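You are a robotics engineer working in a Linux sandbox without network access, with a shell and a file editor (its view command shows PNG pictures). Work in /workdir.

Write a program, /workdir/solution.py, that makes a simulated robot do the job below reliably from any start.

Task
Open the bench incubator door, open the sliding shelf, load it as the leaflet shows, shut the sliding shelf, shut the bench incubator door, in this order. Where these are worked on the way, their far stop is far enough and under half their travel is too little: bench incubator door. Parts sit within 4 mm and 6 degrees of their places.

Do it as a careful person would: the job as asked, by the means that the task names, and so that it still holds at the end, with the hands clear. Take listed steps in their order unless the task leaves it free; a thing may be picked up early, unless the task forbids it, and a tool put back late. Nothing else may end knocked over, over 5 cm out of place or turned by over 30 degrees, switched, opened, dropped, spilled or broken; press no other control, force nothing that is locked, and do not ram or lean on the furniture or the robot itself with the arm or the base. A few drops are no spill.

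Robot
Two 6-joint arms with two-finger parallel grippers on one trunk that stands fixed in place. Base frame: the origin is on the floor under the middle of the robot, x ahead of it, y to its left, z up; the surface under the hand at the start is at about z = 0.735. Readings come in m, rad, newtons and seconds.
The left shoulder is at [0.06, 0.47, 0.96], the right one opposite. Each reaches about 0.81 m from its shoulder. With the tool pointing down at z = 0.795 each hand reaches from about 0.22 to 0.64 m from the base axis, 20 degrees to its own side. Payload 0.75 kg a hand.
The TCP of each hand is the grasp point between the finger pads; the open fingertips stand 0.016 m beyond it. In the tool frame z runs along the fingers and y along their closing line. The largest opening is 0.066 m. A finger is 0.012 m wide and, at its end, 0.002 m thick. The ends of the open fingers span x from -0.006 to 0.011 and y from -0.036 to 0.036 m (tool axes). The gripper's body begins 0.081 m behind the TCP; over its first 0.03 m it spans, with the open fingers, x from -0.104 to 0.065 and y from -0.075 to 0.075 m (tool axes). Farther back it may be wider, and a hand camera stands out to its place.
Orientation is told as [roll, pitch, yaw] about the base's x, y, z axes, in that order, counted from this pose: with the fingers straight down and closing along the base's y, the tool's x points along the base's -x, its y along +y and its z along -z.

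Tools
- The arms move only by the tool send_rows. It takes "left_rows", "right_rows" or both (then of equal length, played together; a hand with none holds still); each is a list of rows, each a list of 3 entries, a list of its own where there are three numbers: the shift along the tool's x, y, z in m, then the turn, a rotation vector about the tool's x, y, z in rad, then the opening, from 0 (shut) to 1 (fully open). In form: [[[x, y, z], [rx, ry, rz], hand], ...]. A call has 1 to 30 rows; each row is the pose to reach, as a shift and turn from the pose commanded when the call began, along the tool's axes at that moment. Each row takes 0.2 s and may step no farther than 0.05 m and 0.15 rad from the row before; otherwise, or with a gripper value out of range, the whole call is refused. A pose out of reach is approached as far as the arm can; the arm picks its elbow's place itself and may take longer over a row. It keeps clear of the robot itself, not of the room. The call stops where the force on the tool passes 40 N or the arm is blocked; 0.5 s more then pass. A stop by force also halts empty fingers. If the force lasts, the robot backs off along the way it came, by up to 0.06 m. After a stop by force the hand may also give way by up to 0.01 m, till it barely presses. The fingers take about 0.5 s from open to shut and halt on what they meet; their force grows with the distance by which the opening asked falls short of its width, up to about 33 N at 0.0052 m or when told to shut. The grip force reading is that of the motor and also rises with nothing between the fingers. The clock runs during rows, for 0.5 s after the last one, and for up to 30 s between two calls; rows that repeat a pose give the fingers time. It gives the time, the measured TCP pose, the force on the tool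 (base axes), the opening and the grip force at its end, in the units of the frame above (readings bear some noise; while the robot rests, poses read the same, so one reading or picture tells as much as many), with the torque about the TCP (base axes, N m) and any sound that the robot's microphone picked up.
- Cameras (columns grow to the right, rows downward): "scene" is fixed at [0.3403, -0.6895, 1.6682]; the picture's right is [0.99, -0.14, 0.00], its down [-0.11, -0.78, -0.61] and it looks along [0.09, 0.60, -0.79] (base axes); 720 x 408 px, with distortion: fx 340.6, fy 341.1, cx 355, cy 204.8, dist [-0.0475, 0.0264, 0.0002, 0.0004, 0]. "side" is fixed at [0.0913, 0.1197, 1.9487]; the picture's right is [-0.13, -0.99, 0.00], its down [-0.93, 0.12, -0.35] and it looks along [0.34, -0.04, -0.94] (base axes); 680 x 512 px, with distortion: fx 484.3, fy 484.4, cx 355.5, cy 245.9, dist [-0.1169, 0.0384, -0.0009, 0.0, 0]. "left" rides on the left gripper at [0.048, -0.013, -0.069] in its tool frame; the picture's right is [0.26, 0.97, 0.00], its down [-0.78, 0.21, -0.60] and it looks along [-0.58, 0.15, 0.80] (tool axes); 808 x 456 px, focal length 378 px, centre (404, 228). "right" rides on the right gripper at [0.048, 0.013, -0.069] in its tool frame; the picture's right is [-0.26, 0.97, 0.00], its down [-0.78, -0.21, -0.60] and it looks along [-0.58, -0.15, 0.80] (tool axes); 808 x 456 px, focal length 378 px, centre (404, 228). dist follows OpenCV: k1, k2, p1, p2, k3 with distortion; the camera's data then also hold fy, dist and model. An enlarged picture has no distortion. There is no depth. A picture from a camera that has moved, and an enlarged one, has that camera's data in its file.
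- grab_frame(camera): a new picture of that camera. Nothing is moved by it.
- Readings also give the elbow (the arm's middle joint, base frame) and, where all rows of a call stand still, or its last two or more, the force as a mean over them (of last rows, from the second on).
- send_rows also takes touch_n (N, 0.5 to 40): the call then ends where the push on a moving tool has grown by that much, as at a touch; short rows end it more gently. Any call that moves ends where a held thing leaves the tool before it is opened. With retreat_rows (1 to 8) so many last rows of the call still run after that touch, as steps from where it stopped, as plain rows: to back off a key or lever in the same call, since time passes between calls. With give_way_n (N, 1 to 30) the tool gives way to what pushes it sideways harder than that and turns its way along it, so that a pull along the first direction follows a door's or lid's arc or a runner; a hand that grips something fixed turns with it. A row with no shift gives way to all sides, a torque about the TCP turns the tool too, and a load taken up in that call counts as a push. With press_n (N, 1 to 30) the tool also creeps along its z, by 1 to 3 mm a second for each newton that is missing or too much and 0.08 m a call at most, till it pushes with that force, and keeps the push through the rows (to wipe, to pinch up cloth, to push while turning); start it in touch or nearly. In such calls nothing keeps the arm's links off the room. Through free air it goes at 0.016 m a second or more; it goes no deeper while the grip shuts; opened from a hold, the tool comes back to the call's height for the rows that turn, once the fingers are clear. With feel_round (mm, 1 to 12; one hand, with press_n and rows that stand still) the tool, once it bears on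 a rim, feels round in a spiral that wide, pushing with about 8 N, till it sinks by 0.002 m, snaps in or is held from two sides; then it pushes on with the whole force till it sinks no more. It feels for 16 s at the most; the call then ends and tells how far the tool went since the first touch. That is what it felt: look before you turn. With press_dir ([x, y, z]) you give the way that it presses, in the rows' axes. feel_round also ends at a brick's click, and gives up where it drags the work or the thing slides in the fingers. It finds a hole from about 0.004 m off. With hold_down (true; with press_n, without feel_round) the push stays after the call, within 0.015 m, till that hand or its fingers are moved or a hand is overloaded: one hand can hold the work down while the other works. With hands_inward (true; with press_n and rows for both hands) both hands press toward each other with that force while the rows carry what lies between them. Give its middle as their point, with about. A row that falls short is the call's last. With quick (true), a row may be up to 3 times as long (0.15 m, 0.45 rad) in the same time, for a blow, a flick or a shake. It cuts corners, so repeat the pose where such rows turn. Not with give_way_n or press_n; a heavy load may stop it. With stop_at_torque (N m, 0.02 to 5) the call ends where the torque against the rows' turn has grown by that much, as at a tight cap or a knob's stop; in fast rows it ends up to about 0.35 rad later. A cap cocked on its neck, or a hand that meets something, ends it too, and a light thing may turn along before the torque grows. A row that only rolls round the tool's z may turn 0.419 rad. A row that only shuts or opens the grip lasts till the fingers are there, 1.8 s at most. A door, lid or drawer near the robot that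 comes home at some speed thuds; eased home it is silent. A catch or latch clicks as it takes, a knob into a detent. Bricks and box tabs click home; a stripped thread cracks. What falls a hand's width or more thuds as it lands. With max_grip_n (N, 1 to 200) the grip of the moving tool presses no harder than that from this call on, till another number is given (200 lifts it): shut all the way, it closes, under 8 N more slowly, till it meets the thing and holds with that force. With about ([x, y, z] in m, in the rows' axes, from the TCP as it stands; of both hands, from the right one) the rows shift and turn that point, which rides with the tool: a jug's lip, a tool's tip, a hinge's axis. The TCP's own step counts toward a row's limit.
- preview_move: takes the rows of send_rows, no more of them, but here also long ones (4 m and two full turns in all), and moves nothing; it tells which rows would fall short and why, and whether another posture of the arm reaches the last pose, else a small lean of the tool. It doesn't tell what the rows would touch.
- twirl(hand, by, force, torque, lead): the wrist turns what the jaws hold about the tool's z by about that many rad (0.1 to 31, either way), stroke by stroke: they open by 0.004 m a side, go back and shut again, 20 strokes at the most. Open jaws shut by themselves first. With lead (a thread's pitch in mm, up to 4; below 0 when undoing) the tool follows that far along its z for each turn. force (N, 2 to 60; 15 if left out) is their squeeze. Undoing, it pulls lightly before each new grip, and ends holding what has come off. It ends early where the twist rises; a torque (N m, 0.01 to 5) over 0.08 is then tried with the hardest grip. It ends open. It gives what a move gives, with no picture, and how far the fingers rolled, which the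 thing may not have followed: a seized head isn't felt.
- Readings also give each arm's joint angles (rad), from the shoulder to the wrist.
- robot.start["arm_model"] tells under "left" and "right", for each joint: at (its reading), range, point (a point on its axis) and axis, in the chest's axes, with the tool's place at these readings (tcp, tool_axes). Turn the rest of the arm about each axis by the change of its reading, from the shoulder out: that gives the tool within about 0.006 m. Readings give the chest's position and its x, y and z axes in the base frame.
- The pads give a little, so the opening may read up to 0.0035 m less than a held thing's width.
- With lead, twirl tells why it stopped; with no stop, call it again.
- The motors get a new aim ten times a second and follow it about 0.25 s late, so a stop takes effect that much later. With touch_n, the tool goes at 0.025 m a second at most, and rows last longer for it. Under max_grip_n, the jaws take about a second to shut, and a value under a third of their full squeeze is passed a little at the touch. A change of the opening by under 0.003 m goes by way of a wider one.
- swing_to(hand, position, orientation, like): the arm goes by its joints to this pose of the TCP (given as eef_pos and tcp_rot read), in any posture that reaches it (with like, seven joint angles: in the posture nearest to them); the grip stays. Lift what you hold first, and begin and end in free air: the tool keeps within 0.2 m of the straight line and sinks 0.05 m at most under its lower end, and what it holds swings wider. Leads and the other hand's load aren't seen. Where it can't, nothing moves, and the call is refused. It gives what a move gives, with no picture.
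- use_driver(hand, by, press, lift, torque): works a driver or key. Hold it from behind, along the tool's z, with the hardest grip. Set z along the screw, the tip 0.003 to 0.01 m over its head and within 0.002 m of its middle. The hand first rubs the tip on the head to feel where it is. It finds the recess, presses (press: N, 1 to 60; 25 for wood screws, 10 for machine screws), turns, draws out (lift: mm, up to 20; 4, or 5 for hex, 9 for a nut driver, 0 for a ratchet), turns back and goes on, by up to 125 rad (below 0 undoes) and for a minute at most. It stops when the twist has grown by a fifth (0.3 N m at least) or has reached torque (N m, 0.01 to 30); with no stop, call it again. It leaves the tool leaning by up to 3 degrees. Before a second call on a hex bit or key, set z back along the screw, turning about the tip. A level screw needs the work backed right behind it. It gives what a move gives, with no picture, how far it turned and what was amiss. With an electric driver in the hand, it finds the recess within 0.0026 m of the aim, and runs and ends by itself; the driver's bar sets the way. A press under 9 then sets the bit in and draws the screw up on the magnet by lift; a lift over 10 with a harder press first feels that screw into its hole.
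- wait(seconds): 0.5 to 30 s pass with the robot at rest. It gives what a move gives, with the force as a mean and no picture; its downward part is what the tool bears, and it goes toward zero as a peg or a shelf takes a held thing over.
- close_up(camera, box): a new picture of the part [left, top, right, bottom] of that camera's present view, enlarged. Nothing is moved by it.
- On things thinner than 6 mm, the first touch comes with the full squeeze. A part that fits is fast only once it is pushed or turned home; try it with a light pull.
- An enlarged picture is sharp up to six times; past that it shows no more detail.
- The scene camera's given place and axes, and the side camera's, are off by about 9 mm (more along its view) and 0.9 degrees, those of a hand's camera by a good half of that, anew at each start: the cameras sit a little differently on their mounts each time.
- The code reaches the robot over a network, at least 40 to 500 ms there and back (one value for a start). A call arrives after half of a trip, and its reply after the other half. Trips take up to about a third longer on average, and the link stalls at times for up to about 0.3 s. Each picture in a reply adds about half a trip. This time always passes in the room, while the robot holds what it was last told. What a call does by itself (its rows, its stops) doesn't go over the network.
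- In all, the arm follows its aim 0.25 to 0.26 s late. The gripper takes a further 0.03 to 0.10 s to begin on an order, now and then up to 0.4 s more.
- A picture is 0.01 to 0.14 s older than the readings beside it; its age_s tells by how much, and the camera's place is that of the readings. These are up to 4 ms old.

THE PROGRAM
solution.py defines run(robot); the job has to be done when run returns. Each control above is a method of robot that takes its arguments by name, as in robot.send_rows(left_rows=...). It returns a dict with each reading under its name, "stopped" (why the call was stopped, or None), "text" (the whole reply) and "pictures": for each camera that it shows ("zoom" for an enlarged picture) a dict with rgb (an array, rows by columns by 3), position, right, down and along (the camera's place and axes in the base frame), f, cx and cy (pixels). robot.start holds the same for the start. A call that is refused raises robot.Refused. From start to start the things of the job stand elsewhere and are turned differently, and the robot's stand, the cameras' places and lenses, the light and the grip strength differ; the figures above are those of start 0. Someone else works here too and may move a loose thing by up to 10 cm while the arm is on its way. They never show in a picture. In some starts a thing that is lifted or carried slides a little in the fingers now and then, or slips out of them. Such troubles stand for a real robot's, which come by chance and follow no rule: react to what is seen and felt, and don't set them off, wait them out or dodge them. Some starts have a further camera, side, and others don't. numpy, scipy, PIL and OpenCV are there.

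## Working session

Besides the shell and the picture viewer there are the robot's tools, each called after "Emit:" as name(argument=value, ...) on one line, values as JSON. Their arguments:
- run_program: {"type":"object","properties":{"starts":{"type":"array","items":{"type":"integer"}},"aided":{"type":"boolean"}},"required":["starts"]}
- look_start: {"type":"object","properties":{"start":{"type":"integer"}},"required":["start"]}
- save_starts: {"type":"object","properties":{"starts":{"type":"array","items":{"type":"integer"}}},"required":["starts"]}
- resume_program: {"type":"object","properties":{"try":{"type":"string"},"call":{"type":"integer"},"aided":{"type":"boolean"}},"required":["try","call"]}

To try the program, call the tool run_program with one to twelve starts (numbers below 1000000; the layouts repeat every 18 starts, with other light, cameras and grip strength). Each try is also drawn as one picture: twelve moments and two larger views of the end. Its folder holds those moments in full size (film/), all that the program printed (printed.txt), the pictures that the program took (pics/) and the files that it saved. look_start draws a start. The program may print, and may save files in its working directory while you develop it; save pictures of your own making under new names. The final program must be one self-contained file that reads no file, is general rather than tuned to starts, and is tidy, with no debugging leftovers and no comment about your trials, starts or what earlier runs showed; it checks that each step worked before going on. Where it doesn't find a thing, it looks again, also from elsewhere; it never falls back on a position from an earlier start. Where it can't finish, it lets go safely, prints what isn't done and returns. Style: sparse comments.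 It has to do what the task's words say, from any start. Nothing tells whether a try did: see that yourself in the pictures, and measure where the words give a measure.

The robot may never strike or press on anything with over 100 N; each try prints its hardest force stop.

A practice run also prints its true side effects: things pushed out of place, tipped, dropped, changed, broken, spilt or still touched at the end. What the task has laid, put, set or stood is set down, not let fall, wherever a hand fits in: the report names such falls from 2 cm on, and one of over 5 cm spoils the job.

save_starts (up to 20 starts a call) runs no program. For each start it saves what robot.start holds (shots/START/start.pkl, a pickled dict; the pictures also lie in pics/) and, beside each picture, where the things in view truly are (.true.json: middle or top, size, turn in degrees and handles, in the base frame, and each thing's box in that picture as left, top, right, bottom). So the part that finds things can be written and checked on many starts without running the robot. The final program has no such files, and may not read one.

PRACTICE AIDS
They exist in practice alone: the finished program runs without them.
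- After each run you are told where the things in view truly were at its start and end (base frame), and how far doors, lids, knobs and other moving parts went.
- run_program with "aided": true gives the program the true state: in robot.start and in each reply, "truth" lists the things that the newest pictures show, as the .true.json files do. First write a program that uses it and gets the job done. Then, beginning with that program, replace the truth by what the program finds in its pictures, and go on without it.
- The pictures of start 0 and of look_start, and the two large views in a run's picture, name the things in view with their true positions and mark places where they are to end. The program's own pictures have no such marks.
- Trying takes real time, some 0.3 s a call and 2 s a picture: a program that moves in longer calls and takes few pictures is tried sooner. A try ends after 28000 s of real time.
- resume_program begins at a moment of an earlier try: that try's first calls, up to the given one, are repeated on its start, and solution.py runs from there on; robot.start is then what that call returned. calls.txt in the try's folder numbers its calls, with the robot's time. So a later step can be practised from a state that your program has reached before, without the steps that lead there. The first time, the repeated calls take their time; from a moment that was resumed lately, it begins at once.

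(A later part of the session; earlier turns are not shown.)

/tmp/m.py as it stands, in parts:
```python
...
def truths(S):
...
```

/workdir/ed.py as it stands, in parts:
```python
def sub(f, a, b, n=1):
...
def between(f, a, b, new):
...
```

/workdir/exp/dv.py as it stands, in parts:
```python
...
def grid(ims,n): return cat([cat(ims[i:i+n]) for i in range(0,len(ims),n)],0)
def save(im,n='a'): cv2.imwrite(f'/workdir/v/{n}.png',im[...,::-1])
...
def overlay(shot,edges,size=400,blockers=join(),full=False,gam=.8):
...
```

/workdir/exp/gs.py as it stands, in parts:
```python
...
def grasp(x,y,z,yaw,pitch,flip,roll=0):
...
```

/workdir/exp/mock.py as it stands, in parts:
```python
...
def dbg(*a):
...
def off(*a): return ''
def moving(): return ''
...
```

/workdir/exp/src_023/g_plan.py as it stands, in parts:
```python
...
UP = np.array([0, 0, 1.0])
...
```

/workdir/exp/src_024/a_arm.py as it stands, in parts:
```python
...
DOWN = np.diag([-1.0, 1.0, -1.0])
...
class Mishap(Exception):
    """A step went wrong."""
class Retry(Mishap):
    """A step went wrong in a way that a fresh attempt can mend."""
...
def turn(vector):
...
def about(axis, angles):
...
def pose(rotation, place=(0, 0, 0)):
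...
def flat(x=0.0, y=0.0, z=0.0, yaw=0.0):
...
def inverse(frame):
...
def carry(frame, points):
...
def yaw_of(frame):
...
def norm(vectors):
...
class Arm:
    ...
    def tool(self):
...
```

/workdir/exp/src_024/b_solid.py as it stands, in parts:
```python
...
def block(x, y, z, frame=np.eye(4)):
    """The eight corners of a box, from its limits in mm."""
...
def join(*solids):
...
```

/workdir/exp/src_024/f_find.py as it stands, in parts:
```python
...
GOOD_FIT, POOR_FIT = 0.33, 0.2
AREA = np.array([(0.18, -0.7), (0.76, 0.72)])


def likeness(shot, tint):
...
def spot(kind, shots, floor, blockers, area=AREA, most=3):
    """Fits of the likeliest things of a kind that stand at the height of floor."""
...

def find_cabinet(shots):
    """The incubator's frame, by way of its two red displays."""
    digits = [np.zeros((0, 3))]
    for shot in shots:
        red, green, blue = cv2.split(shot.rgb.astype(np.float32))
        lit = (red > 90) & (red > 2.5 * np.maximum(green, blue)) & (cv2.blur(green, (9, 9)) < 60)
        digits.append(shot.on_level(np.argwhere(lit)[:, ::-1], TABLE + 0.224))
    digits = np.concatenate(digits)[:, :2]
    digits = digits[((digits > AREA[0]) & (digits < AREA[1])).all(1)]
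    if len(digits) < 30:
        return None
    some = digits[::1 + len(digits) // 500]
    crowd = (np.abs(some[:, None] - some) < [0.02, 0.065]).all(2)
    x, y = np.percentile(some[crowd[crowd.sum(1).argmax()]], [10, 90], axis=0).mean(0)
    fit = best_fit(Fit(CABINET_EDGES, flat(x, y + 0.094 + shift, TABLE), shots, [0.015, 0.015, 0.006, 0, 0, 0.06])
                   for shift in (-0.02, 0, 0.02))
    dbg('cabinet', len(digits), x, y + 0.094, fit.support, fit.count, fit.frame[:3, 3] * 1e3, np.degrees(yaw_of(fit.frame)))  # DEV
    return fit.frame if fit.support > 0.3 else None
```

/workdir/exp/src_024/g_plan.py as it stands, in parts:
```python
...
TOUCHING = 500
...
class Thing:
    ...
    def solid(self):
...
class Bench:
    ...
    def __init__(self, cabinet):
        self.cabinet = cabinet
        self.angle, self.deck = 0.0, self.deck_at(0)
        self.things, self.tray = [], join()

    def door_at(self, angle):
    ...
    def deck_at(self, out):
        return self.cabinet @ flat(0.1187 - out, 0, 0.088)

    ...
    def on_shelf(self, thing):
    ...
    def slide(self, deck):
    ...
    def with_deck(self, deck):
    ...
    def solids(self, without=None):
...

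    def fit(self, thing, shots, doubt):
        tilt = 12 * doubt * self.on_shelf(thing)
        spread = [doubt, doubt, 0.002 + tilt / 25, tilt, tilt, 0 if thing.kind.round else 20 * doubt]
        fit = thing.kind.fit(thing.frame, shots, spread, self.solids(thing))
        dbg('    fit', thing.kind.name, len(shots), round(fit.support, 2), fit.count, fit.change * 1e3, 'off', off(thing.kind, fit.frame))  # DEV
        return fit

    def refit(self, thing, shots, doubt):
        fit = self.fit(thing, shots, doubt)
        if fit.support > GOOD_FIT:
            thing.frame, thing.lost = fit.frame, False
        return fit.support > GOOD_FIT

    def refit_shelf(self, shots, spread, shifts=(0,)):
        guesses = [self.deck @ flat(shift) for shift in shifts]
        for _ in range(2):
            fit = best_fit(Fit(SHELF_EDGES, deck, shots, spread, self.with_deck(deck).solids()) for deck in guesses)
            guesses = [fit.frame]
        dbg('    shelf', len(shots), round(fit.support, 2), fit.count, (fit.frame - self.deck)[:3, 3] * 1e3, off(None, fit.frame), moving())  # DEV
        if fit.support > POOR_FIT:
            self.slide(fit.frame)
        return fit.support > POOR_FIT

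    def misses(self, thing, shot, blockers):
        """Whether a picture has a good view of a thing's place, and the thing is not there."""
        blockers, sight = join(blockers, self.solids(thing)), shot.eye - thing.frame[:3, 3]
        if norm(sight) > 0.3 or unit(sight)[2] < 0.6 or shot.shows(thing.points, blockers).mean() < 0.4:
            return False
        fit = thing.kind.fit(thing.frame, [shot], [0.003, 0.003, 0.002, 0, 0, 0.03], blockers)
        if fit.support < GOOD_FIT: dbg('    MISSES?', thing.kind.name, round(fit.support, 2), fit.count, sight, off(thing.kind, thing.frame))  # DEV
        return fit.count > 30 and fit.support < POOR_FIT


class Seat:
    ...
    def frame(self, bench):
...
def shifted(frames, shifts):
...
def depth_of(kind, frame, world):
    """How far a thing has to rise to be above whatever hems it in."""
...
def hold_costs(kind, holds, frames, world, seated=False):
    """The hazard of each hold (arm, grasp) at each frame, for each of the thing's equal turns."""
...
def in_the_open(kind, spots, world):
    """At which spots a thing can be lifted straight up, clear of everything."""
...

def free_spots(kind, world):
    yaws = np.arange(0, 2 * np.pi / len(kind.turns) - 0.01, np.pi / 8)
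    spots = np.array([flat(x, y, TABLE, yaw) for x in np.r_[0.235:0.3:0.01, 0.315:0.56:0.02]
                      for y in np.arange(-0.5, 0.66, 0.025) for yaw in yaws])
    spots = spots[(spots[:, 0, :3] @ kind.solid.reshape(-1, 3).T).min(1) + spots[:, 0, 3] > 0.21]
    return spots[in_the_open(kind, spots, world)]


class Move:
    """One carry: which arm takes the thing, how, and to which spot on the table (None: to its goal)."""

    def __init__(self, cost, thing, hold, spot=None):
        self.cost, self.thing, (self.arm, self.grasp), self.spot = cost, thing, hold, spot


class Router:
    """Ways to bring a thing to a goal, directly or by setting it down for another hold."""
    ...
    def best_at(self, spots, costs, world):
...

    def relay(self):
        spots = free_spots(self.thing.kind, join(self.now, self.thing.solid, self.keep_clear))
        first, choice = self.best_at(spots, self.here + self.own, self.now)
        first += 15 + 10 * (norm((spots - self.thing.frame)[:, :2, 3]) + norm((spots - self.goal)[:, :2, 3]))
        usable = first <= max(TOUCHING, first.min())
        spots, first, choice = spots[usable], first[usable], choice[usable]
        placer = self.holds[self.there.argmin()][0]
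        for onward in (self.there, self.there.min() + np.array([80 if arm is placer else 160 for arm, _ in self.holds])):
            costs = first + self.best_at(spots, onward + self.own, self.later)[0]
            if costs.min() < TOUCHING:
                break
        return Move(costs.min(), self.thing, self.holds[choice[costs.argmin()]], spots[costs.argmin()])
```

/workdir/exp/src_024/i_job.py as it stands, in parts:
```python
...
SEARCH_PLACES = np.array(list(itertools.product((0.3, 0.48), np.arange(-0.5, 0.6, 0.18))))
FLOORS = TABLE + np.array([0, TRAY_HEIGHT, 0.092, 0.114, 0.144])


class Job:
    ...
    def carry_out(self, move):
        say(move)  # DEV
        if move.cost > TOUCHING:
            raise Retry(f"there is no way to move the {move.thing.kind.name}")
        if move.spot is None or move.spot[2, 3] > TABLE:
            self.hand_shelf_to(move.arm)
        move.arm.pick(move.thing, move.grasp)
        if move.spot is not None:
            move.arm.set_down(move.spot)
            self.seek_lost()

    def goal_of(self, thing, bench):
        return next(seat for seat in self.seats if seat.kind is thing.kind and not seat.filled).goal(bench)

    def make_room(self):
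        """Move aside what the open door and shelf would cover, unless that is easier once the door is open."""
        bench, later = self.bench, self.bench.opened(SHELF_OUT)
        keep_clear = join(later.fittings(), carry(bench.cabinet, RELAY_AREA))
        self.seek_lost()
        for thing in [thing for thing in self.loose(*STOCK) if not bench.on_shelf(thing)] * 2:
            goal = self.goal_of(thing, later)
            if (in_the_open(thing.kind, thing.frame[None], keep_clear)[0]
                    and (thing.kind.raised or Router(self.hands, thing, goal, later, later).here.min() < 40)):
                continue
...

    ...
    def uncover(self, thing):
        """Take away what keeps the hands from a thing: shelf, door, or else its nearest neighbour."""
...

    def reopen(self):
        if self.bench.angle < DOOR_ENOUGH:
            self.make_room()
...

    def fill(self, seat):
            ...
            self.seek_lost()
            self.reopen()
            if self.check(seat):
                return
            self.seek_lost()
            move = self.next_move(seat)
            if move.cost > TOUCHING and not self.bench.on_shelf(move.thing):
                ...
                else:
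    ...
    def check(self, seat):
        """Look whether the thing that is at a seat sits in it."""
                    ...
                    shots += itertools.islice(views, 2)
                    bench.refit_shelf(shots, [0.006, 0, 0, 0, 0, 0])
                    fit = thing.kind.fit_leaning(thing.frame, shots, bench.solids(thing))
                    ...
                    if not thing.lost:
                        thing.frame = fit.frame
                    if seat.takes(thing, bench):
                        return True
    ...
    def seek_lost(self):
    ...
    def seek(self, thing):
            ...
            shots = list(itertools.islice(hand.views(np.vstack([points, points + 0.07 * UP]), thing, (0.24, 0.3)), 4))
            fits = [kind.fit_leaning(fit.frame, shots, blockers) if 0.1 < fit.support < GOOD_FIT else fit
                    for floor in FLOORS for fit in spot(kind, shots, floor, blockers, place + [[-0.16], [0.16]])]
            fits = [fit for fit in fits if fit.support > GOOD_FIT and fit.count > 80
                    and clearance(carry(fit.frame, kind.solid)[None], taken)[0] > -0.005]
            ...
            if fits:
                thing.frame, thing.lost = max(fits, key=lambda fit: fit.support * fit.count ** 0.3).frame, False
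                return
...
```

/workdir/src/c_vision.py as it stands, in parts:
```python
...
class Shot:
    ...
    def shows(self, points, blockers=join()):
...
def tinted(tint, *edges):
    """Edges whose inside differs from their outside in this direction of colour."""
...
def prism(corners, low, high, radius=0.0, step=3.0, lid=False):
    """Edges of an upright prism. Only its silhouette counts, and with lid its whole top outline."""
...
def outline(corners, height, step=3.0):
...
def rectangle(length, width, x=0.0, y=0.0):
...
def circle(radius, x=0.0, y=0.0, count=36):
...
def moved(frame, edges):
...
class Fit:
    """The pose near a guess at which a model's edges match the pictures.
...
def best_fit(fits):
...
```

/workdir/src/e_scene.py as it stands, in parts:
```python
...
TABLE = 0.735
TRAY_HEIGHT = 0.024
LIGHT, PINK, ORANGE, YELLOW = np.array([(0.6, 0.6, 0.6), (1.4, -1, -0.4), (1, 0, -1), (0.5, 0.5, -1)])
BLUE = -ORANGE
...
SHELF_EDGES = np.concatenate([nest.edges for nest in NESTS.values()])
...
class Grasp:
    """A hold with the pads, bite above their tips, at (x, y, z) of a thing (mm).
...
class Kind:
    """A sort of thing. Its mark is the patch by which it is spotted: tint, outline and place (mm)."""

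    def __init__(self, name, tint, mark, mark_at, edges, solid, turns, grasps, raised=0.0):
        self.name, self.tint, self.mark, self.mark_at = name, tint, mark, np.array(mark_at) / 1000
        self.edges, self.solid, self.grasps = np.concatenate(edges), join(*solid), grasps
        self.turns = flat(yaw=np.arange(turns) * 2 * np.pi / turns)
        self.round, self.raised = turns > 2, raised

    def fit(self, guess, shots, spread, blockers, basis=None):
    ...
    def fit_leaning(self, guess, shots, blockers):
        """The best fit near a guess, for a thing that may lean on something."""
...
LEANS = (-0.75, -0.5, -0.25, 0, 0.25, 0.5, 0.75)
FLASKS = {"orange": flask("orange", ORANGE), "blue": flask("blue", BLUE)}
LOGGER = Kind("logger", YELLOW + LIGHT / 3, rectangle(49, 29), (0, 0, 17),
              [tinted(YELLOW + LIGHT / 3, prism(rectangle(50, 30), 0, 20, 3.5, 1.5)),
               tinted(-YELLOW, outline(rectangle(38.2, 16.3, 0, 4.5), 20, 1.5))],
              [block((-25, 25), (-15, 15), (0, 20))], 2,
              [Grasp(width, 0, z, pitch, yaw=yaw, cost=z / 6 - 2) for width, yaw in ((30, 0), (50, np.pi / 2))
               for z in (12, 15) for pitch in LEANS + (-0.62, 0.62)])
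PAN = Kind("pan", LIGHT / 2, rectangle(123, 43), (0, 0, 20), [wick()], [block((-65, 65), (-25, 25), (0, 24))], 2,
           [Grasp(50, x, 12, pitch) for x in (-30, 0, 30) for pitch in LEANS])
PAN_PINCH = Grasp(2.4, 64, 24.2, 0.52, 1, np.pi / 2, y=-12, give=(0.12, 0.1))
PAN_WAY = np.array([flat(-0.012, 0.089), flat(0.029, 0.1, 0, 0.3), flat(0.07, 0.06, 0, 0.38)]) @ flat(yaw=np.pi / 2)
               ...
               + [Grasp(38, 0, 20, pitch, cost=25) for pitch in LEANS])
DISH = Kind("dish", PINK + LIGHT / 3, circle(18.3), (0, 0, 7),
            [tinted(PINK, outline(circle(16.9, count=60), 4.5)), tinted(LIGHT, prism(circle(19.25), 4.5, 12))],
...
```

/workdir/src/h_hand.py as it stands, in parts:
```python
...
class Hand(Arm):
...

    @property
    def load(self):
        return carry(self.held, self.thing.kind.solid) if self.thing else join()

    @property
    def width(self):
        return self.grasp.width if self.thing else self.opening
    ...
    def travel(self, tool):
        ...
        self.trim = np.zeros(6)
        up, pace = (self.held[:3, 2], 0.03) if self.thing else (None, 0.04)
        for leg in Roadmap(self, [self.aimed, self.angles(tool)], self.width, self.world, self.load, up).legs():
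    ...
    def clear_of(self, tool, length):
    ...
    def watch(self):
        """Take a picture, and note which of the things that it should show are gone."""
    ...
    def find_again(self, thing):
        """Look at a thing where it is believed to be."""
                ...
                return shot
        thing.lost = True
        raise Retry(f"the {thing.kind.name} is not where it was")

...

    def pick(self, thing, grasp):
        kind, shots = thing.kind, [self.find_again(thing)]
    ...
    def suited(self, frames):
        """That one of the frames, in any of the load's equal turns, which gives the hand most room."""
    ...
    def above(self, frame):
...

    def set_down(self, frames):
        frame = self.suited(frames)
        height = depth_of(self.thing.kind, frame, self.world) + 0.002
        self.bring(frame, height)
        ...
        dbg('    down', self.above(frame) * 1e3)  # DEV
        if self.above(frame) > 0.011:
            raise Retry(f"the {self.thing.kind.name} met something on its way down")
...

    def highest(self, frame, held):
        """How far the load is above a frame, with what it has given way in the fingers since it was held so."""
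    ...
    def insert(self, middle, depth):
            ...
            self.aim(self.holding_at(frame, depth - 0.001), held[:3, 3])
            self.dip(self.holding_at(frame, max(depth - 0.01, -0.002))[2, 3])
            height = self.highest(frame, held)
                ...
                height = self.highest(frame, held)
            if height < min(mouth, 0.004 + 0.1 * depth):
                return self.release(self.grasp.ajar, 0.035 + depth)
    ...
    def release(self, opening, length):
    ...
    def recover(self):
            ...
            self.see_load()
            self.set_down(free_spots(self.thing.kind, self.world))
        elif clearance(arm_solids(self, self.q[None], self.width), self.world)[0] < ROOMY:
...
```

```bash
cd /workdir; ./lg 024_start2 | awk -F'[][]' '$2>=600 && $2<=720' | cut -c1-220 | head -70; cat exp/pm.py; sed -n 20,80p exp/dv.py
```

```text
[600] fit dish 1 0.81 96 [-0.8 -0.3 -0.9 -0. -0. 0.] off [0.6, 0.1, -1.6] 0.0deg tilt0
[602] fit dish 2 0.75 190 [0.1 -0. 0.1 -0. -0. 0.] off [0.5, 0.1, -1.5] 0.0deg tilt0
[603] reach [-1.4 0.5 -1.4]
[604] reach [-1.3 0.7 -1.8]
[605] reach [-1.1 0.7 -1.8]
[607] gripped dish 0.0374 0.0385
[609] load dish 0.49 81 [-1.5 0.1 0.8 0.1 -3.7 0.] 0.0374 [-0.6, 0.1, -0.3] 0.0deg tilt0
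[612] REPLY ['heard: thud', 'stopped in row 9 (left hand): the held thing left the tool; the commanded pose is now the measured one']
[612] !!!! RETRY the left arm was stopped: stopped in row 9 (left hand): the held thing left the tool; the commanded pose is now the measured one
[626] shelf 3 0.41 1562 [0. 0. -0.] [-0.6 0.1 -1.3] [79.5, 0.1932]
[635] SEEK dish [415.6 114.3] 4 [(([339.2, 115.4, 740.3]), 0.42, 179, '[0.5, -1.3, 5.3] 0.0deg tilt180')]
[635] MOVE dish left 47 (38.5, 0, 11, -0.45, 0, 0.0, 0.0) [339.2 115.4] None
[637] fit dish 1 0.58 96 [1. 1.1 -0.2 -0. -0. 0.] off [1.5, -0.2, 5.1] 0.0deg tilt180
[640] MISSES? dish 0.32 100 [-0.1 -0. 0.1] [1.5, -0.2, 5.1] 0.0deg tilt180
[640] fit dish 2 0.36 196 [-0.2 0.4 0.1 0. -0. -0.] off [1.4, 0.2, 5.2] 0.0deg tilt180
[641] reach [1. -0.2 0.5]
[642] gripped dish 0.0 0.0385
[643] !!!! RETRY the grip missed the dish
[654] shelf 3 0.45 1468 [1. -0.1 -0.3] [-0.1 -0. -1.6] [79.4, 0.1926]
[663] SEEK dish [340. 116.8] 4 [(([340.4, 134.1, 740.6]), 0.49, 327, '[0.9, -0.5, 5.6] 0.0deg tilt180'), (([339.9, 134.2, 741.9]), 0.36, 337, '[0.2, -0.9, 6.9] 0.0deg tilt180')]
[663] MOVE dish left 22 (38.5, 0, 11, 0.3, 0, 0.0, 0.0) [340.4 134.1] None
[665] fit dish 1 0.53 100 [0.1 0.1 -0.4 -0. 0. -0.] off [0.7, -0.6, 5.2] 0.0deg tilt180
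[670] fit dish 2 0.33 184 [0.2 -0.3 0.6 -0. -0. 0.] off [0.6, -0.3, 5.8] 0.0deg tilt180
[671] reach [0.7 -0.4 -0.4]
[672] gripped dish 0.0 0.0385
[673] !!!! RETRY the grip missed the dish
[684] shelf 3 0.44 1408 [0.8 0.3 0.4] [-0.5 0.3 -1.2] [79.4, 0.1915]
[692] SEEK dish [340.2 134.4] 4 []
[700] SEEK dish [300. 220.] 4 []
[709] SEEK dish [300. 40.] 4 []
# pm.py scale cols RUN:call,call ... : montage of pictures
exec(open('/workdir/exp/m.py').read())
k=float(sys.argv[1]); ims=[]
for a in sys.argv[3:]:
    d,cs=a.split(':'); A,S=load(d)
    base=int(open(glob.glob(f'/workdir/runs/{d}/dbg.txt')[0]).read().split(']')[0][1:]); base*=base>1
    for c in map(int,cs.split(',')):
        s=[s for s in S if s.call+base<=c][-1]
        ims.append(cv2.putText(cv2.resize(s.rgb,None,fx=k,fy=k,interpolation=cv2.INTER_AREA),f'{d[9:]}:{s.call+base}',(4,16),0,.6,(0,255,0)))
save(grid(ims,int(sys.argv[2])))
    S=[]
    for n,e in enumerate(L):
        for c,p in e['reply']['pictures'].items():
            if e['args']['camera'] not in ('left','right'): continue
            link.readings=e['read']; s=Shot(A[e['args']['camera']=='right'],p); s.truth=e['reply'].get('truth'); s.call=n+1; s.file=p['file']; S.append(s)
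    return A,S
def cat(ims,ax=1):
    m=max(i.shape[1-ax] for i in ims)
    return np.concatenate([np.pad(i,((0,(m-i.shape[0])*ax),(0,(m-i.shape[1])*(1-ax)),(0,0))) for i in ims],ax)
def grid(ims,n): return cat([cat(ims[i:i+n]) for i in range(0,len(ims),n)],0)
def save(im,n='a'): cv2.imwrite(f'/workdir/v/{n}.png',im[...,::-1])
def ortho(p,F,ax,val,a,b,res,g=0.01,gam=1):
    o=[[1,2],[0,2],[1,0]][ax]
    A=np.arange(a[0],a[1],res*np.sign(a[1]-a[0])); B=np.arange(b[0],b[1],res*np.sign(b[1]-b[0]))
    X=np.zeros((len(B),len(A),3)); X[...,ax]=val; X[...,o[0]]=A[None]; X[...,o[1]]=B[:,None]
    u=p.project(carry(F,X)).astype(np.float32); im=cv2.remap((255*(p.rgb/255.)**gam).astype(np.uint8),u[...,0],u[...,1],cv2.INTER_CUBIC); G=im.copy()
    for V,k in ((A,0),(B,1)):
        for t in np.arange(np.ceil(V.min()/g),V.max()/g)*g:
            i=int(np.abs(V-t).argmin())
            if k: G[i]=(0,255,0); cv2.putText(im,f'{t*1e3:.0f}',(0,i-1),0,.35,(0,255,255))
            else: G[:,i]=(0,255,0); cv2.putText(im,f'{t*1e3:.0f}',(i+1,9),0,.35,(0,255,255))
    return cv2.addWeighted(im,.8,G,.2,0)
def visible(shot,edges,blockers=join()):
    facing = (edges[:, 2:4] * (shot.eye - edges[:, :1])).sum(2) > 0
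    seen = edges[np.where(edges[:, 4, 0] > 0, facing[:, 0] != facing[:, 1], facing.any(1))]
    seen = seen[shot.shows(seen[:, 0], blockers)]
    ac=unit(np.cross(seen[:,1],unit(seen[:,0]-shot.eye))); ac*=np.where((ac*(seen[:,2]+seen[:,3])).sum(1,keepdims=True)<0,-1,1)
    return shot.project(seen[:,0]+ac*seen[:,4,1:2])
def overlay(shot,edges,size=400,blockers=join(),full=False,gam=.8):
    u=visible(shot,edges,blockers); al=shot.project(edges[:,0])
    if full or not len(u): c=np.array([404,228.]); k=size/808; W,H=size,size*456//808
    else:
        al=np.clip(al,0,[808,456]); c=(al.min(0)+al.max(0))/2; k=size/(np.ptp(al,axis=0).max()*1.25+10); W=H=size
    M=np.array([[k,0,W/2-k*c[0]],[0,k,H/2-k*c[1]]]); im=cv2.warpAffine((255*(shot.rgb/255.)**gam).astype(np.uint8),M,(W,H),flags=cv2.INTER_CUBIC)
    for p in u*k+M[:,2]: cv2.circle(im,tuple((p*16).astype(int)),12,(0,255,0),-1,cv2.LINE_AA,4)
    return im
```

```bash
cd /workdir; export OMP_NUM_THREADS=1; cat > /tmp/t.py <<'E'
exec(open('/workdir/exp/m.py').read())
A,S=load('024_start2'); ims=[]
for c,F in [(600,flat(.270,.144,TABLE)),(602,flat(.270,.144,TABLE))]+[(c,flat(.3392,.1154,TABLE)) for c in (629,631,633,635,637,640)]+[(c,flat(.3404,.1341,TABLE)) for c in (657,659,661,663)]:
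    s=[s for s in S if s.call<=c][-1]
    ims.append(overlay(s,moved(F,prism(circle(24,count=4),0,12,step=50)),400))
save(grid(ims,4))
E
python3 /tmp/t.py
```

```text
(no output)
```

View /workdir/v/a.png

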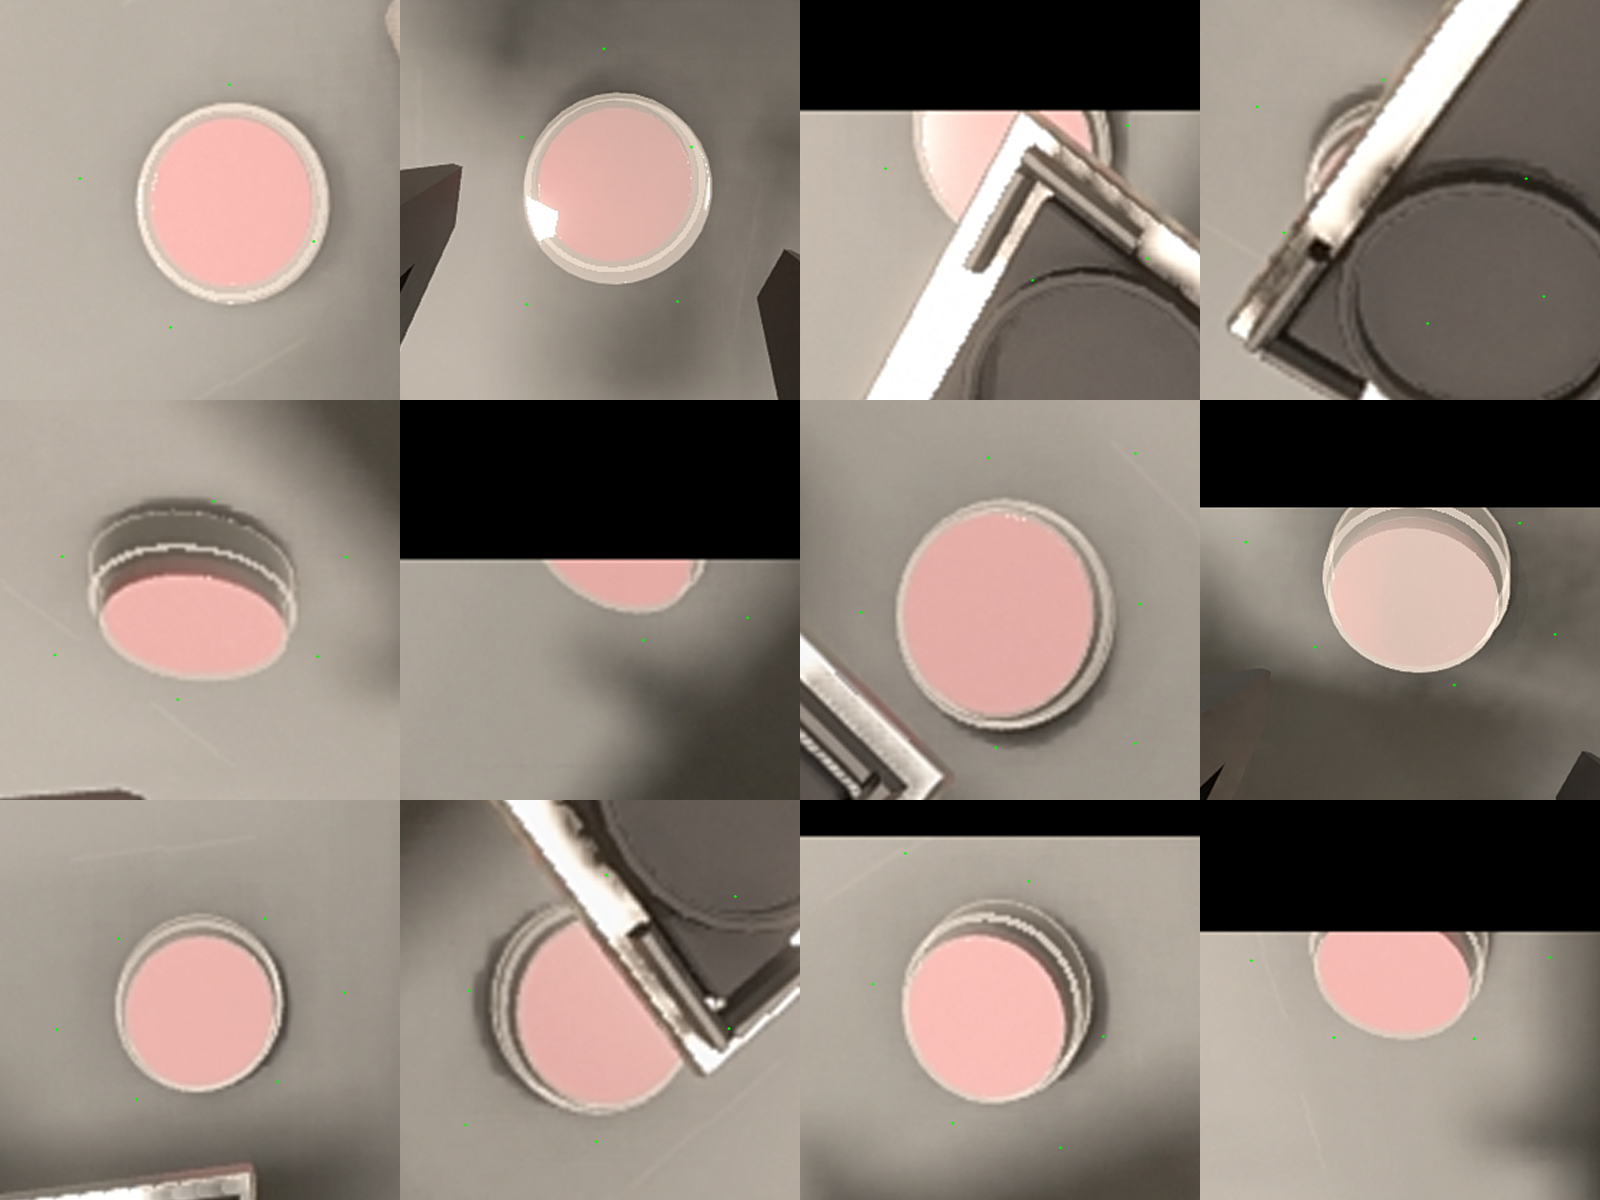

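```bash
cd /workdir; export OMP_NUM_THREADS=1; python3 - <<'E'
from ed import *
# vision: prints are seen only from their own side
sub('c_vision.py',"facing[:, 0] != facing[:, 1], facing.any(1))]","facing[:, 0] != facing[:, 1], facing[:, 0])]")
# scene
sub('e_scene.py',"TRAY_HEIGHT = 0.024\n","TRAY_HEIGHT, DECK_HEIGHT = 0.024, 0.088\n")
sub('e_scene.py','''    """A sort of thing. Its mark is the patch by which it is spotted: tint, outline and place (mm)."""

    def __init__(self, name, tint, mark, mark_at, edges, solid, turns, grasps, raised=0.0):''','''    """A sort of thing. Its mark is the patch by which it is spotted: tint, outline and place (mm).

    Its lies are its frames on a level floor: upright, then as it may have fallen (quarter turns about z and y).
    """

    def __init__(self, name, tint, mark, mark_at, edges, solid, turns, grasps, raised=0.0, falls=()):''')
sub('e_scene.py','''        self.round, self.raised = turns > 2, raised
''','''        self.round, self.raised, self.lies = turns > 2, raised, [flat()]
        for spin, tip in falls:
            rotation = about(1, tip * np.pi / 2) @ about(2, spin * np.pi / 2)
            corners = self.solid.reshape(-1, 3) @ rotation.T
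            self.lies.append(pose(rotation, -np.r_[corners.mean(0)[:2], corners[:, 2].min()]))

    def lying(self, lie):
        """The sort of thing that this one looks like when it lies so."""
        other = copy.copy(self)
        other.edges = moved(lie, self.edges)
        if abs(lie[2, 2]) < 0.5:
            size = np.ptp(carry(lie, self.solid), axis=(0, 1))
            other.mark, other.mark_at, other.round = rectangle(*1000 * size[:2]), 0.8 * size * UP, False
        return other
''')
sub('e_scene.py','''FLASKS = {''','''STEEP = np.outer((1, -1), (0.65, 0.79, 0.92, 1.57, 2.22, 2.36, 2.49)).ravel()
FLASKS = {''')
sub('e_scene.py','''               for z in (12, 15) for pitch in LEANS + (-0.62, 0.62)])''','''               for z in (12, 15) for pitch in LEANS + (-0.62, 0.62)]
              + [Grasp(width, 0, 10 + 2 * np.cos(pitch), pitch, yaw=yaw, cost=60)
                 for width, yaw in ((30, 0), (50, np.pi / 2)) for pitch in STEEP],
              falls=((1, 1), (3, 1), (0, 1), (2, 1), (0, 2)))''')
between('e_scene.py','DISH = Kind','STOCK =','''AGAR = outline(circle(16.9, count=60), 4.5)
DISH = Kind("dish", PINK + LIGHT / 3, circle(18.3), (0, 0, 7),
            [tinted(PINK, AGAR, moved(pose(DOWN, 0.0065 * UP), AGAR)), tinted(LIGHT, prism(circle(19.25), 4.5, 12))],
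            [block((-19.3, 19.3), (-8, 8), (0, 12), flat(yaw=k * np.pi / 4)) for k in range(4)], 24,
            [Grasp(38.5, 0, 10 + 3 * abs(pitch), pitch) for pitch in (-0.45, -0.3, -0.15, 0, 0.15, 0.3, 0.45)]
            + [Grasp(38.5, 0, 6 + 6 * np.cos(pitch), pitch, cost=60) for pitch in STEEP], falls=((0, 1), (0, 2)))
''')
# plan
sub('g_plan.py','''    @property
    def points(self):''','''    @property
    def fallen(self):
        return self.frame[2, 2] < 0.5

    @property
    def points(self):''')
sub('g_plan.py',"        self.things, self.tray = [], join()\n","        self.things, self.tray, self.seen_high = [], join(), 0.0\n")
sub('g_plan.py',"flat(0.1187 - out, 0, 0.088)","flat(0.1187 - out, 0, TABLE + DECK_HEIGHT - self.cabinet[2, 3])")
between('g_plan.py','    def fit(self, thing, shots, doubt):','    def misses','''    def fit(self, thing, shots, doubt):
        tilt, spin = 12 * doubt * self.on_shelf(thing), 20 * doubt * (thing.fallen or not thing.kind.round)
        spread = [doubt, doubt, 0.002 + tilt / 25, tilt, tilt, spin]
        fit = thing.kind.fit(thing.frame, shots, spread, self.solids(thing), flat(*thing.frame[:3, 3]))
        dbg('    fit', thing.kind.name, len(shots), round(fit.support, 2), fit.count, fit.change * 1e3, 'off', off(thing.kind, fit.frame))  # DEV
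        return fit

    def refit(self, thing, shots, doubt):
        fit = self.fit(thing, shots, doubt)
        if fit.support > GOOD_FIT:
            thing.frame, thing.lost = fit.frame, False
            heights = thing.solid[..., 2].min() - TABLE - np.array([0, TRAY_HEIGHT, DECK_HEIGHT])
            thing.frame[2, 3] -= heights[np.abs(heights) < 0.003].sum()
        return fit.support > GOOD_FIT

    def refit_shelf(self, shots, spread, shifts=(0,)):
        """The shelf's height is known, so what the pictures add to it is noted as their error."""
        guesses = [self.deck @ flat(shift) for shift in shifts]
        for _ in range(2):
            fit = best_fit(Fit(SHELF_EDGES, deck, shots, spread, self.with_deck(deck).solids()) for deck in guesses)
            guesses = [fit.frame]
        dbg('    shelf', len(shots), round(fit.support, 2), fit.count, (fit.frame - self.deck)[:3, 3] * 1e3, off(None, fit.frame), moving())  # DEV
        if fit.support > POOR_FIT:
            self.seen_high = (fit.frame - self.deck)[2, 3]
            self.slide(shifted(fit.frame, -self.seen_high * UP))
        return fit.support > POOR_FIT

''')
sub('g_plan.py',"[0.003, 0.003, 0.002, 0, 0, 0.03], blockers)","[0.003, 0.003, 0.002, 0, 0, 0.03], blockers,\n                             flat(*thing.frame[:3, 3]))")
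between('g_plan.py','def free_spots','class Move','''def free_spots(kind, world, lie):
    yaws = np.arange(0, 2 * np.pi / (len(kind.turns) if abs(lie[2, 2]) > 0.5 else 1) - 0.01, np.pi / 8)
    spots = np.array([flat(x, y, TABLE, yaw) for x in np.r_[0.235:0.3:0.01, 0.315:0.56:0.02]
                      for y in np.arange(-0.5, 0.66, 0.025) for yaw in yaws])[::1 if abs(lie[2, 2]) > 0.5 else 11] @ lie
    spots = spots[(spots[:, 0, :3] @ kind.solid.reshape(-1, 3).T).min(1) + spots[:, 0, 3] > 0.21]
    return spots[in_the_open(kind, spots, world)]


def from_above(kind, lie, tool):
    """Whether a hand that holds a thing so can set it down in this lie."""
    return (lie @ kind.turns @ tool)[:, 2, 2].min() < -0.5


''')
sub('g_plan.py','''    def relay(self):
        spots = free_spots(self.thing.kind, join(self.now, self.thing.solid, self.keep_clear))
        first, choice = self.best_at(spots, self.here + self.own, self.now)
''','''    def barred(self, lie):
        return np.array([0 if from_above(self.thing.kind, lie, grasp.tool) else TOUCHING for _, grasp in self.holds])

    def relay(self, lie=flat()):
        spots = free_spots(self.thing.kind, join(self.now, self.thing.solid, self.keep_clear), lie)
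        first, choice = self.best_at(spots, self.here + self.own + self.barred(lie), self.now)
''')
s=open('src/g_plan.py').read()+'''
    def righting(self):
        """The carry that leaves a fallen thing nearest to upright, and fit for the next quarter turn."""
        lies = self.thing.kind.lies
        move = self.relay()
        for lie in lies[1:]:
            if move.cost > TOUCHING and lie[2, 2] > self.thing.frame[2, 2] - 0.5:
                self.there = self.barred(lie) + self.barred(lies[int(lie[2, 2] < -0.5)])
                move = self.relay(lie)
        return move
'''
open('src/g_plan.py','w').write(s)
# hand
sub('h_hand.py',"(self.held[:3, 2], 0.03) if self.thing","(tool[2, :3], 0.03) if self.thing")
between('h_hand.py','    def pick(self, thing, grasp):','        thing.lost = True\n        self.reach','''    def approach(self, thing, grasp):
        """Bring the open hand close to a thing, and see that it is still there."""
        for _ in range(2):
            shots, kind = [self.find_again(thing)], thing.kind
            costs = hold_costs(kind, [(self, grasp)], thing.frame, self.bench.solids(thing))
            thing.frame, self.opening = thing.frame @ kind.turns[costs.argmin()], grasp.wide
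            self.travel(self.clear_of(thing.frame @ grasp.tool, 0.035))
            shots.append(self.watch())
            if thing.lost:
                raise Retry(f"the {kind.name} has moved")
            if self.bench.fit(thing, shots[1:], 0.003).support > POOR_FIT + 0.05:
                break
        self.bench.refit(thing, shots, 0.003)

    def pick(self, thing, grasp):
        self.approach(thing, grasp)
        kind, world, hold = thing.kind, self.bench.solids(thing), grasp.tool
''')
sub('h_hand.py',"    def set_down(self, frames):\n        frame = self.suited(frames)\n        height = depth_of(self.thing.kind,","    def set_down(self, frames, leeway=0.011):\n        thing, frame = self.thing, self.suited(frames)\n        height = depth_of(thing.kind,")
between('h_hand.py','        if self.above(frame) > 0.011:','    def highest','''        if self.above(frame) > leeway:
            raise Retry(f"the {thing.kind.name} met something on its way down")
        if frame[2, 3] < TABLE + 0.04:
            self.held = inverse(self.tool) @ shifted(self.tool @ self.held, -self.above(frame) * UP)
        self.release(self.grasp.wide, 0.035)
        thing.frame[:3, :3] = about(2, yaw_of(thing.frame @ inverse(frame))) @ frame[:3, :3]

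''')
sub('h_hand.py',"max(depth - 0.01, -0.002)","max(depth - 0.01, -0.003)")
sub('h_hand.py',"if height < min(mouth, 0.004 + 0.1 * depth):","if height < np.clip(mouth, 0.0036, 0.004 + 0.1 * depth):")
sub('h_hand.py','''            self.set_down(free_spots(self.thing.kind, self.world))''','''            kind = self.thing.kind
            lie = max(kind.lies, key=lambda lie: from_above(kind, lie, inverse(self.held)))
            self.set_down(free_spots(kind, join(self.world, carry(self.tool, self.load)), lie), 0.022)''')
# job
sub('i_job.py',"if move.spot is None or move.spot[2, 3] > TABLE:","if move.spot is None or move.spot[2, 3] > TABLE + 0.04:")
sub('i_job.py',"RELAY_AREA))\n        self.seek_lost()","RELAY_AREA))\n        self.tidy()")
sub('i_job.py',"""            self.seek_lost()
            self.reopen()
            if self.check(seat):
                return
            self.seek_lost()
""","""            self.reopen()
            if self.check(seat):
                return
            self.reopen()
""")
sub('i_job.py',"""    def reopen(self):
""","""    def tidy(self):
        \"\"\"Find what is lost, and stand up what has fallen over.\"\"\"
        for _ in range(8):
            self.seek_lost()
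            thing = next((thing for thing in self.bench.things if thing.fallen), None)
            if thing is None:
                return
            move = Router(self.hands, thing, self.goal_of(thing, self.bench), self.bench, self.bench).righting()
            if move.cost > TOUCHING:
                self.uncover(thing)
            else:
                self.carry_out(move)
        raise Mishap(f"the {thing.kind.name} cannot be stood up again")

    def reopen(self):
        self.tidy()
""")
sub('i_job.py',"bench.refit_shelf(shots, [0.006, 0, 0, 0, 0, 0])","bench.refit_shelf(shots, [0.006, 0, 0.004, 0, 0, 0])")
sub('i_job.py',"                        thing.frame = fit.frame\n","                        thing.frame = shifted(fit.frame, -bench.seen_high * UP)\n")
between('i_job.py',"            fits = [kind.fit_leaning(fit.frame, shots, blockers) if","            fits = [fit for fit in fits if fit.support > GOOD_FIT and","""            fits = sightings(kind, shots, blockers, place + [[-0.16], [0.16]])
""")
sub('i_job.py',"fit.count ** 0.3","fit.count ** 0.5")
sub('i_job.py',"FLOORS = TABLE + np.array([0, TRAY_HEIGHT, 0.092, 0.114, 0.144])\n","")
sub('f_find.py',"(0.76, 0.72)])\n","(0.76, 0.72)])\nFLOORS = TABLE + np.array([0, TRAY_HEIGHT, 0.092, 0.114, 0.144])\n")
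sub('f_find.py',"def find_cabinet",'''def sightings(kind, shots, blockers, area):
    """Fits of a thing that may have come down on anything, and in any of its lies."""
    for floor, lie in itertools.product(FLOORS, kind.lies):
        for fit in spot(kind.lying(lie), shots, floor, blockers, area):
            fit.frame = fit.frame @ lie
            doubtful = lie[2, 2] > 0.5 and 0.1 < fit.support < GOOD_FIT
            yield kind.fit_leaning(fit.frame, shots, blockers) if doubtful else fit


def find_cabinet''')
E
cat exp/mock.py; grep -h SEEK runs/02[34]_*/dbg.txt | grep 'dish\|logger' | grep -c tilt
```

```text
exec(open('/workdir/exp/m.py').read())
sys.path.insert(0,'/workdir'); import tr
OUT=float(os.environ.get('OUT',.195))
V=int(os.environ.get('V',0))
def dbg(*a):
    if V>1: print(*a)
def off(*a): return ''
def moving(): return ''
def say(m):
    ST['moves']+=1; ST['worst']=max(ST['worst'],m.cost)
    if V: print(f'{time.process_time():.0f}s',m.thing.kind.name,m.arm.name,round(m.cost),m.grasp.args,m.thing.frame[:2,3],None if m.spot is None else (m.spot[:2,3],round(yaw_of(m.spot),2)),flush=True)
def kind_of(t):
    return {'dish':DISH,'pan':PAN,'logger':LOGGER,'carrier':CARRIER}.get(kind(t)) or FLASKS['orange' if 'orange' in t['name'] else 'blue']
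Hand.q=property(lambda s:getattr(s,'aimed',np.zeros(6)))
Hand.gap=property(lambda s:s.opening if s.opening>0 else s.next_gap)
def _play(s,path,**k): ST['rows']+=len(path)+5; s.aimed=path[-1]
Hand.play=_play
Hand.force=np.zeros(3)
Hand.send=lambda s,o,**k:None
Hand.resync=lambda s:None
Hand.aim=lambda s,g,p:setattr(s,'aimed',s.angles(g))
Hand.dip=lambda s,z:s.line(shifted(s.tool,(z-s.tool[2,3]+.002)*UP))
Hand.look=lambda s:(ST.__setitem__('pics',ST['pics']+1),s.open_shot.stand(s.tool))[1]
class Fit:
    def __init__(s,e,g,*a,**k): s.frame,s.support,s.count,s.change=g,.7,100,np.zeros(6)
_pick=Hand.pick
def pick(s,t,g): s.next_gap=g.width; _pick(s,t,g)
Hand.pick=pick
_sd=Hand.set_down
def sd(s,f): t=s.thing; _sd(s,f); t.frame=f
Hand.set_down=sd
Arm.correct=lambda s:None
def settle(s,seat,t,h): t.frame=seat.frame(s.bench); return seat.takes(t,s.bench)
_legs=Roadmap.search
def legs(s,n,m):
    t=time.process_time(); r=_legs(s,n,m)
    if V and (m<.02 or time.process_time()-t>1): print('      search',m,len(r),round(time.process_time()-t,1),s.at_ends*1e3)
    if r: ST['margin']=min(ST['margin'],m)
    return r
Roadmap.search=legs
def mkjob(n):
    global ST; ST=dict(rows=0,pics=0,moves=0,worst=0,margin=1)
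    st=start(n); J=Job(FR(st)); T=tr.truth(n); y0=[t for t in T if 'door' in t['name']][0]['pivot'][1]+.17
    b=Bench(flat(.51,y0,.735)); b.things=[Thing(kind_of(t),tframe(t)) for t in T if kind(t)]
    fl=join(*[t.solid for t in b.things if t.kind in FLASKS.values()]).reshape(-1,3)*1000
    b.tray=block(*np.c_[fl.min(0)-20,fl.max(0)+20][:2],(0,759))
    J.bench=J.left.bench=J.right.bench=b
    for h in J.hands: h.aimed=h.angles(h.rest); h.open_shot=Shot(h,st['pictures'][h.name]); h.next_gap=.011
    return J
def whole(n):
    J=mkjob(n); t=time.process_time()
    def g():
        for h in J.hands: h.next_gap=.011
    try:
        K=int(os.environ.get('K',0))
        if K:
            b=J.bench; b.angle=DOOR_OPEN; b.deck=b.deck_at(OUT); J.drawn=OUT
            for s in J.seats[:K]: settle(J,s,J.loose(s.kind)[0],None)
            for s in J.seats[K:]: J.fill(s)
            raise Retry('ok')
        J.make_room(); g(); J.open_door(); J.bench.angle=DOOR_OPEN; J.make_room(); g(); J.open_shelf(); J.bench.slide(J.bench.deck_at(OUT)); J.drawn=OUT
        for s in J.seats: J.fill(s)
        J.review()
        g(); J.slide_shelf([.005,0]); J.shut_door(); r='ok'
    except Retry as e: r=e
    print(n,r,ST,round(time.process_time()-t),flush=True)
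Job.open_door=lambda s:(s.swing_door(s.left,[s.halfway()]),s.swing_door(s.right,[DOOR_OPEN]))
if __name__=='__main__':
    for n in sys.argv[1:]: whole(int(n))
9
```

```bash
cd /workdir; export OMP_NUM_THREADS=1; cat > exp/li.py <<'E'
# li.py RUN... : which lie wins for upright loggers and dishes (survey pictures), and for the flipped dish
exec(open('/workdir/exp/m.py').read())
def test(kind,shots,place):
    t=time.process_time(); R={}
    for f in sightings(kind,shots,join(),place+[[-.16],[.16]]):
        if f.support>.25 and f.count>80 and norm(f.frame[:2,3]-place)<.03:
            k=round(f.frame[2,2]); R[k]=max(R.get(k,(0,)),(round(float(f.support*f.count**.5),1),round(float(f.support),2),round(1e3*(carry(f.frame,kind.solid)[...,2].min()-TABLE))))
    print('  ',kind.name,R,round(time.process_time()-t),'s',flush=True)
for d in sys.argv[1:]:
    A,S=load(d); print(d)
    if d=='024_start2':
        test(DISH,[s for s in S if 628<=s.call<=635],np.array([.339,.115])); test(DISH,[s for s in S if 656<=s.call<=663],np.array([.34,.134]))
    S=[s for s in S if s.call<=80]
    for t in truths(S):
        if kind(t)=='logger' or t['name'] in [x['name'] for x in truths(S) if kind(x)=='dish'][:2]:
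            p=np.array(t['centre']); sh=sorted([s for s in S if s.shows(p[None]+[[.02,0,0],[-.02,0,0],[0,.02,0],[0,-.02,0]]).all()],key=lambda s:abs(norm(s.eye-p)-.26))[:4]
            test(LOGGER if kind(t)=='logger' else DISH,sh,p[:2])
E
python3 exp/li.py 024_start2 023_start0 024_start6 > /tmp/a1 2>&1 & python3 exp/li.py 024_start1 024_start8 024_start12 024_start13 > /tmp/a2 2>&1; wait; cat /tmp/a1 /tmp/a2
```

```text
024_start2
   dish {1: (4.8, 0.28, 6), -1: (6.7, 0.4, 0)} 5 s
   dish {1: (8.6, 0.45, 6), -1: (11.4, 0.61, 0)} 6 s
   dish {1: (16.4, 0.82, 0), -1: (10.7, 0.54, -4)} 4 s
   dish {1: (13.1, 0.66, 0), -1: (8.0, 0.4, -6)} 3 s
   dish {1: (15.4, 0.78, 0), -1: (9.5, 0.48, -5)} 4 s
   dish {1: (17.0, 0.85, 1), -1: (10.9, 0.55, -4)} 5 s
   logger {1: (17.9, 0.67, 2), -1: (15.9, 0.77, 2)} 12 s
023_start0
   dish {1: (11.6, 0.58, 0), -1: (7.1, 0.36, -5)} 3 s
   dish {1: (14.4, 0.72, -1), -1: (8.5, 0.43, -6)} 4 s
   dish {1: (12.5, 0.63, -1), -1: (7.2, 0.36, -4)} 4 s
   dish {1: (11.5, 0.58, 0), -1: (6.9, 0.35, 4)} 4 s
   logger {1: (17.5, 0.66, 0), -1: (16.7, 0.83, 1)} 11 s
024_start6
   dish {1: (13.5, 0.68, 0), -1: (8.5, 0.42, -5)} 4 s
   dish {1: (14.8, 0.74, -1), -1: (9.3, 0.47, -7)} 4 s
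   dish {1: (16.3, 0.82, -1), -1: (10.7, 0.53, -6)} 4 s
   dish {1: (14.8, 0.75, -1), -1: (9.1, 0.46, -5)} 4 s
   logger {1: (15.9, 0.6, 1), -1: (10.2, 0.5, 1)} 14 s
024_start1
   dish {1: (16.4, 0.82, -1), -1: (10.4, 0.52, -6)} 4 s
   dish {1: (14.1, 0.7, -1), -1: (9.2, 0.46, -6)} 4 s
   dish {1: (14.1, 0.72, 0), -1: (8.5, 0.43, -5)} 4 s
   dish {1: (13.3, 0.67, -1), -1: (8.6, 0.43, -6)} 5 s
   logger {1: (16.0, 0.6, 0), -1: (13.9, 0.68, 0)} 13 s
024_start8
   dish {1: (14.2, 0.72, 0), -1: (9.4, 0.47, -5)} 4 s
   dish {1: (16.4, 0.82, 0), -1: (10.8, 0.54, -6)} 3 s
   dish {1: (14.8, 0.75, -1), -1: (9.2, 0.47, -6)} 4 s
   dish {1: (16.1, 0.81, 0), -1: (10.6, 0.53, -5)} 5 s
   logger {1: (17.4, 0.66, 0), -1: (15.2, 0.75, 1)} 16 s
024_start12
   dish {1: (15.4, 0.78, 0), -1: (9.6, 0.48, -5)} 3 s
   dish {1: (13.9, 0.7, -1), -1: (8.4, 0.42, -6)} 4 s
   dish {1: (16.0, 0.81, 0), -1: (10.0, 0.5, -5)} 3 s
   dish {1: (12.3, 0.61, 0), -1: (7.3, 0.37, -3)} 4 s
   logger {1: (14.0, 0.53, 1), 0: (7.2, 0.28, 1), -1: (10.0, 0.5, 1)} 13 s
024_start13
   dish {1: (16.1, 0.81, 0), -1: (10.4, 0.52, -6)} 5 s
   dish {1: (13.9, 0.7, 0), -1: (8.8, 0.44, -4)} 3 s
   dish {1: (16.0, 0.8, 0), -1: (10.4, 0.52, -5)} 5 s
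   dish {1: (15.6, 0.78, -1), -1: (10.2, 0.51, -6)} 5 s
   logger {1: (15.7, 0.59, 1), -1: (12.8, 0.62, 1)} 14 s
```

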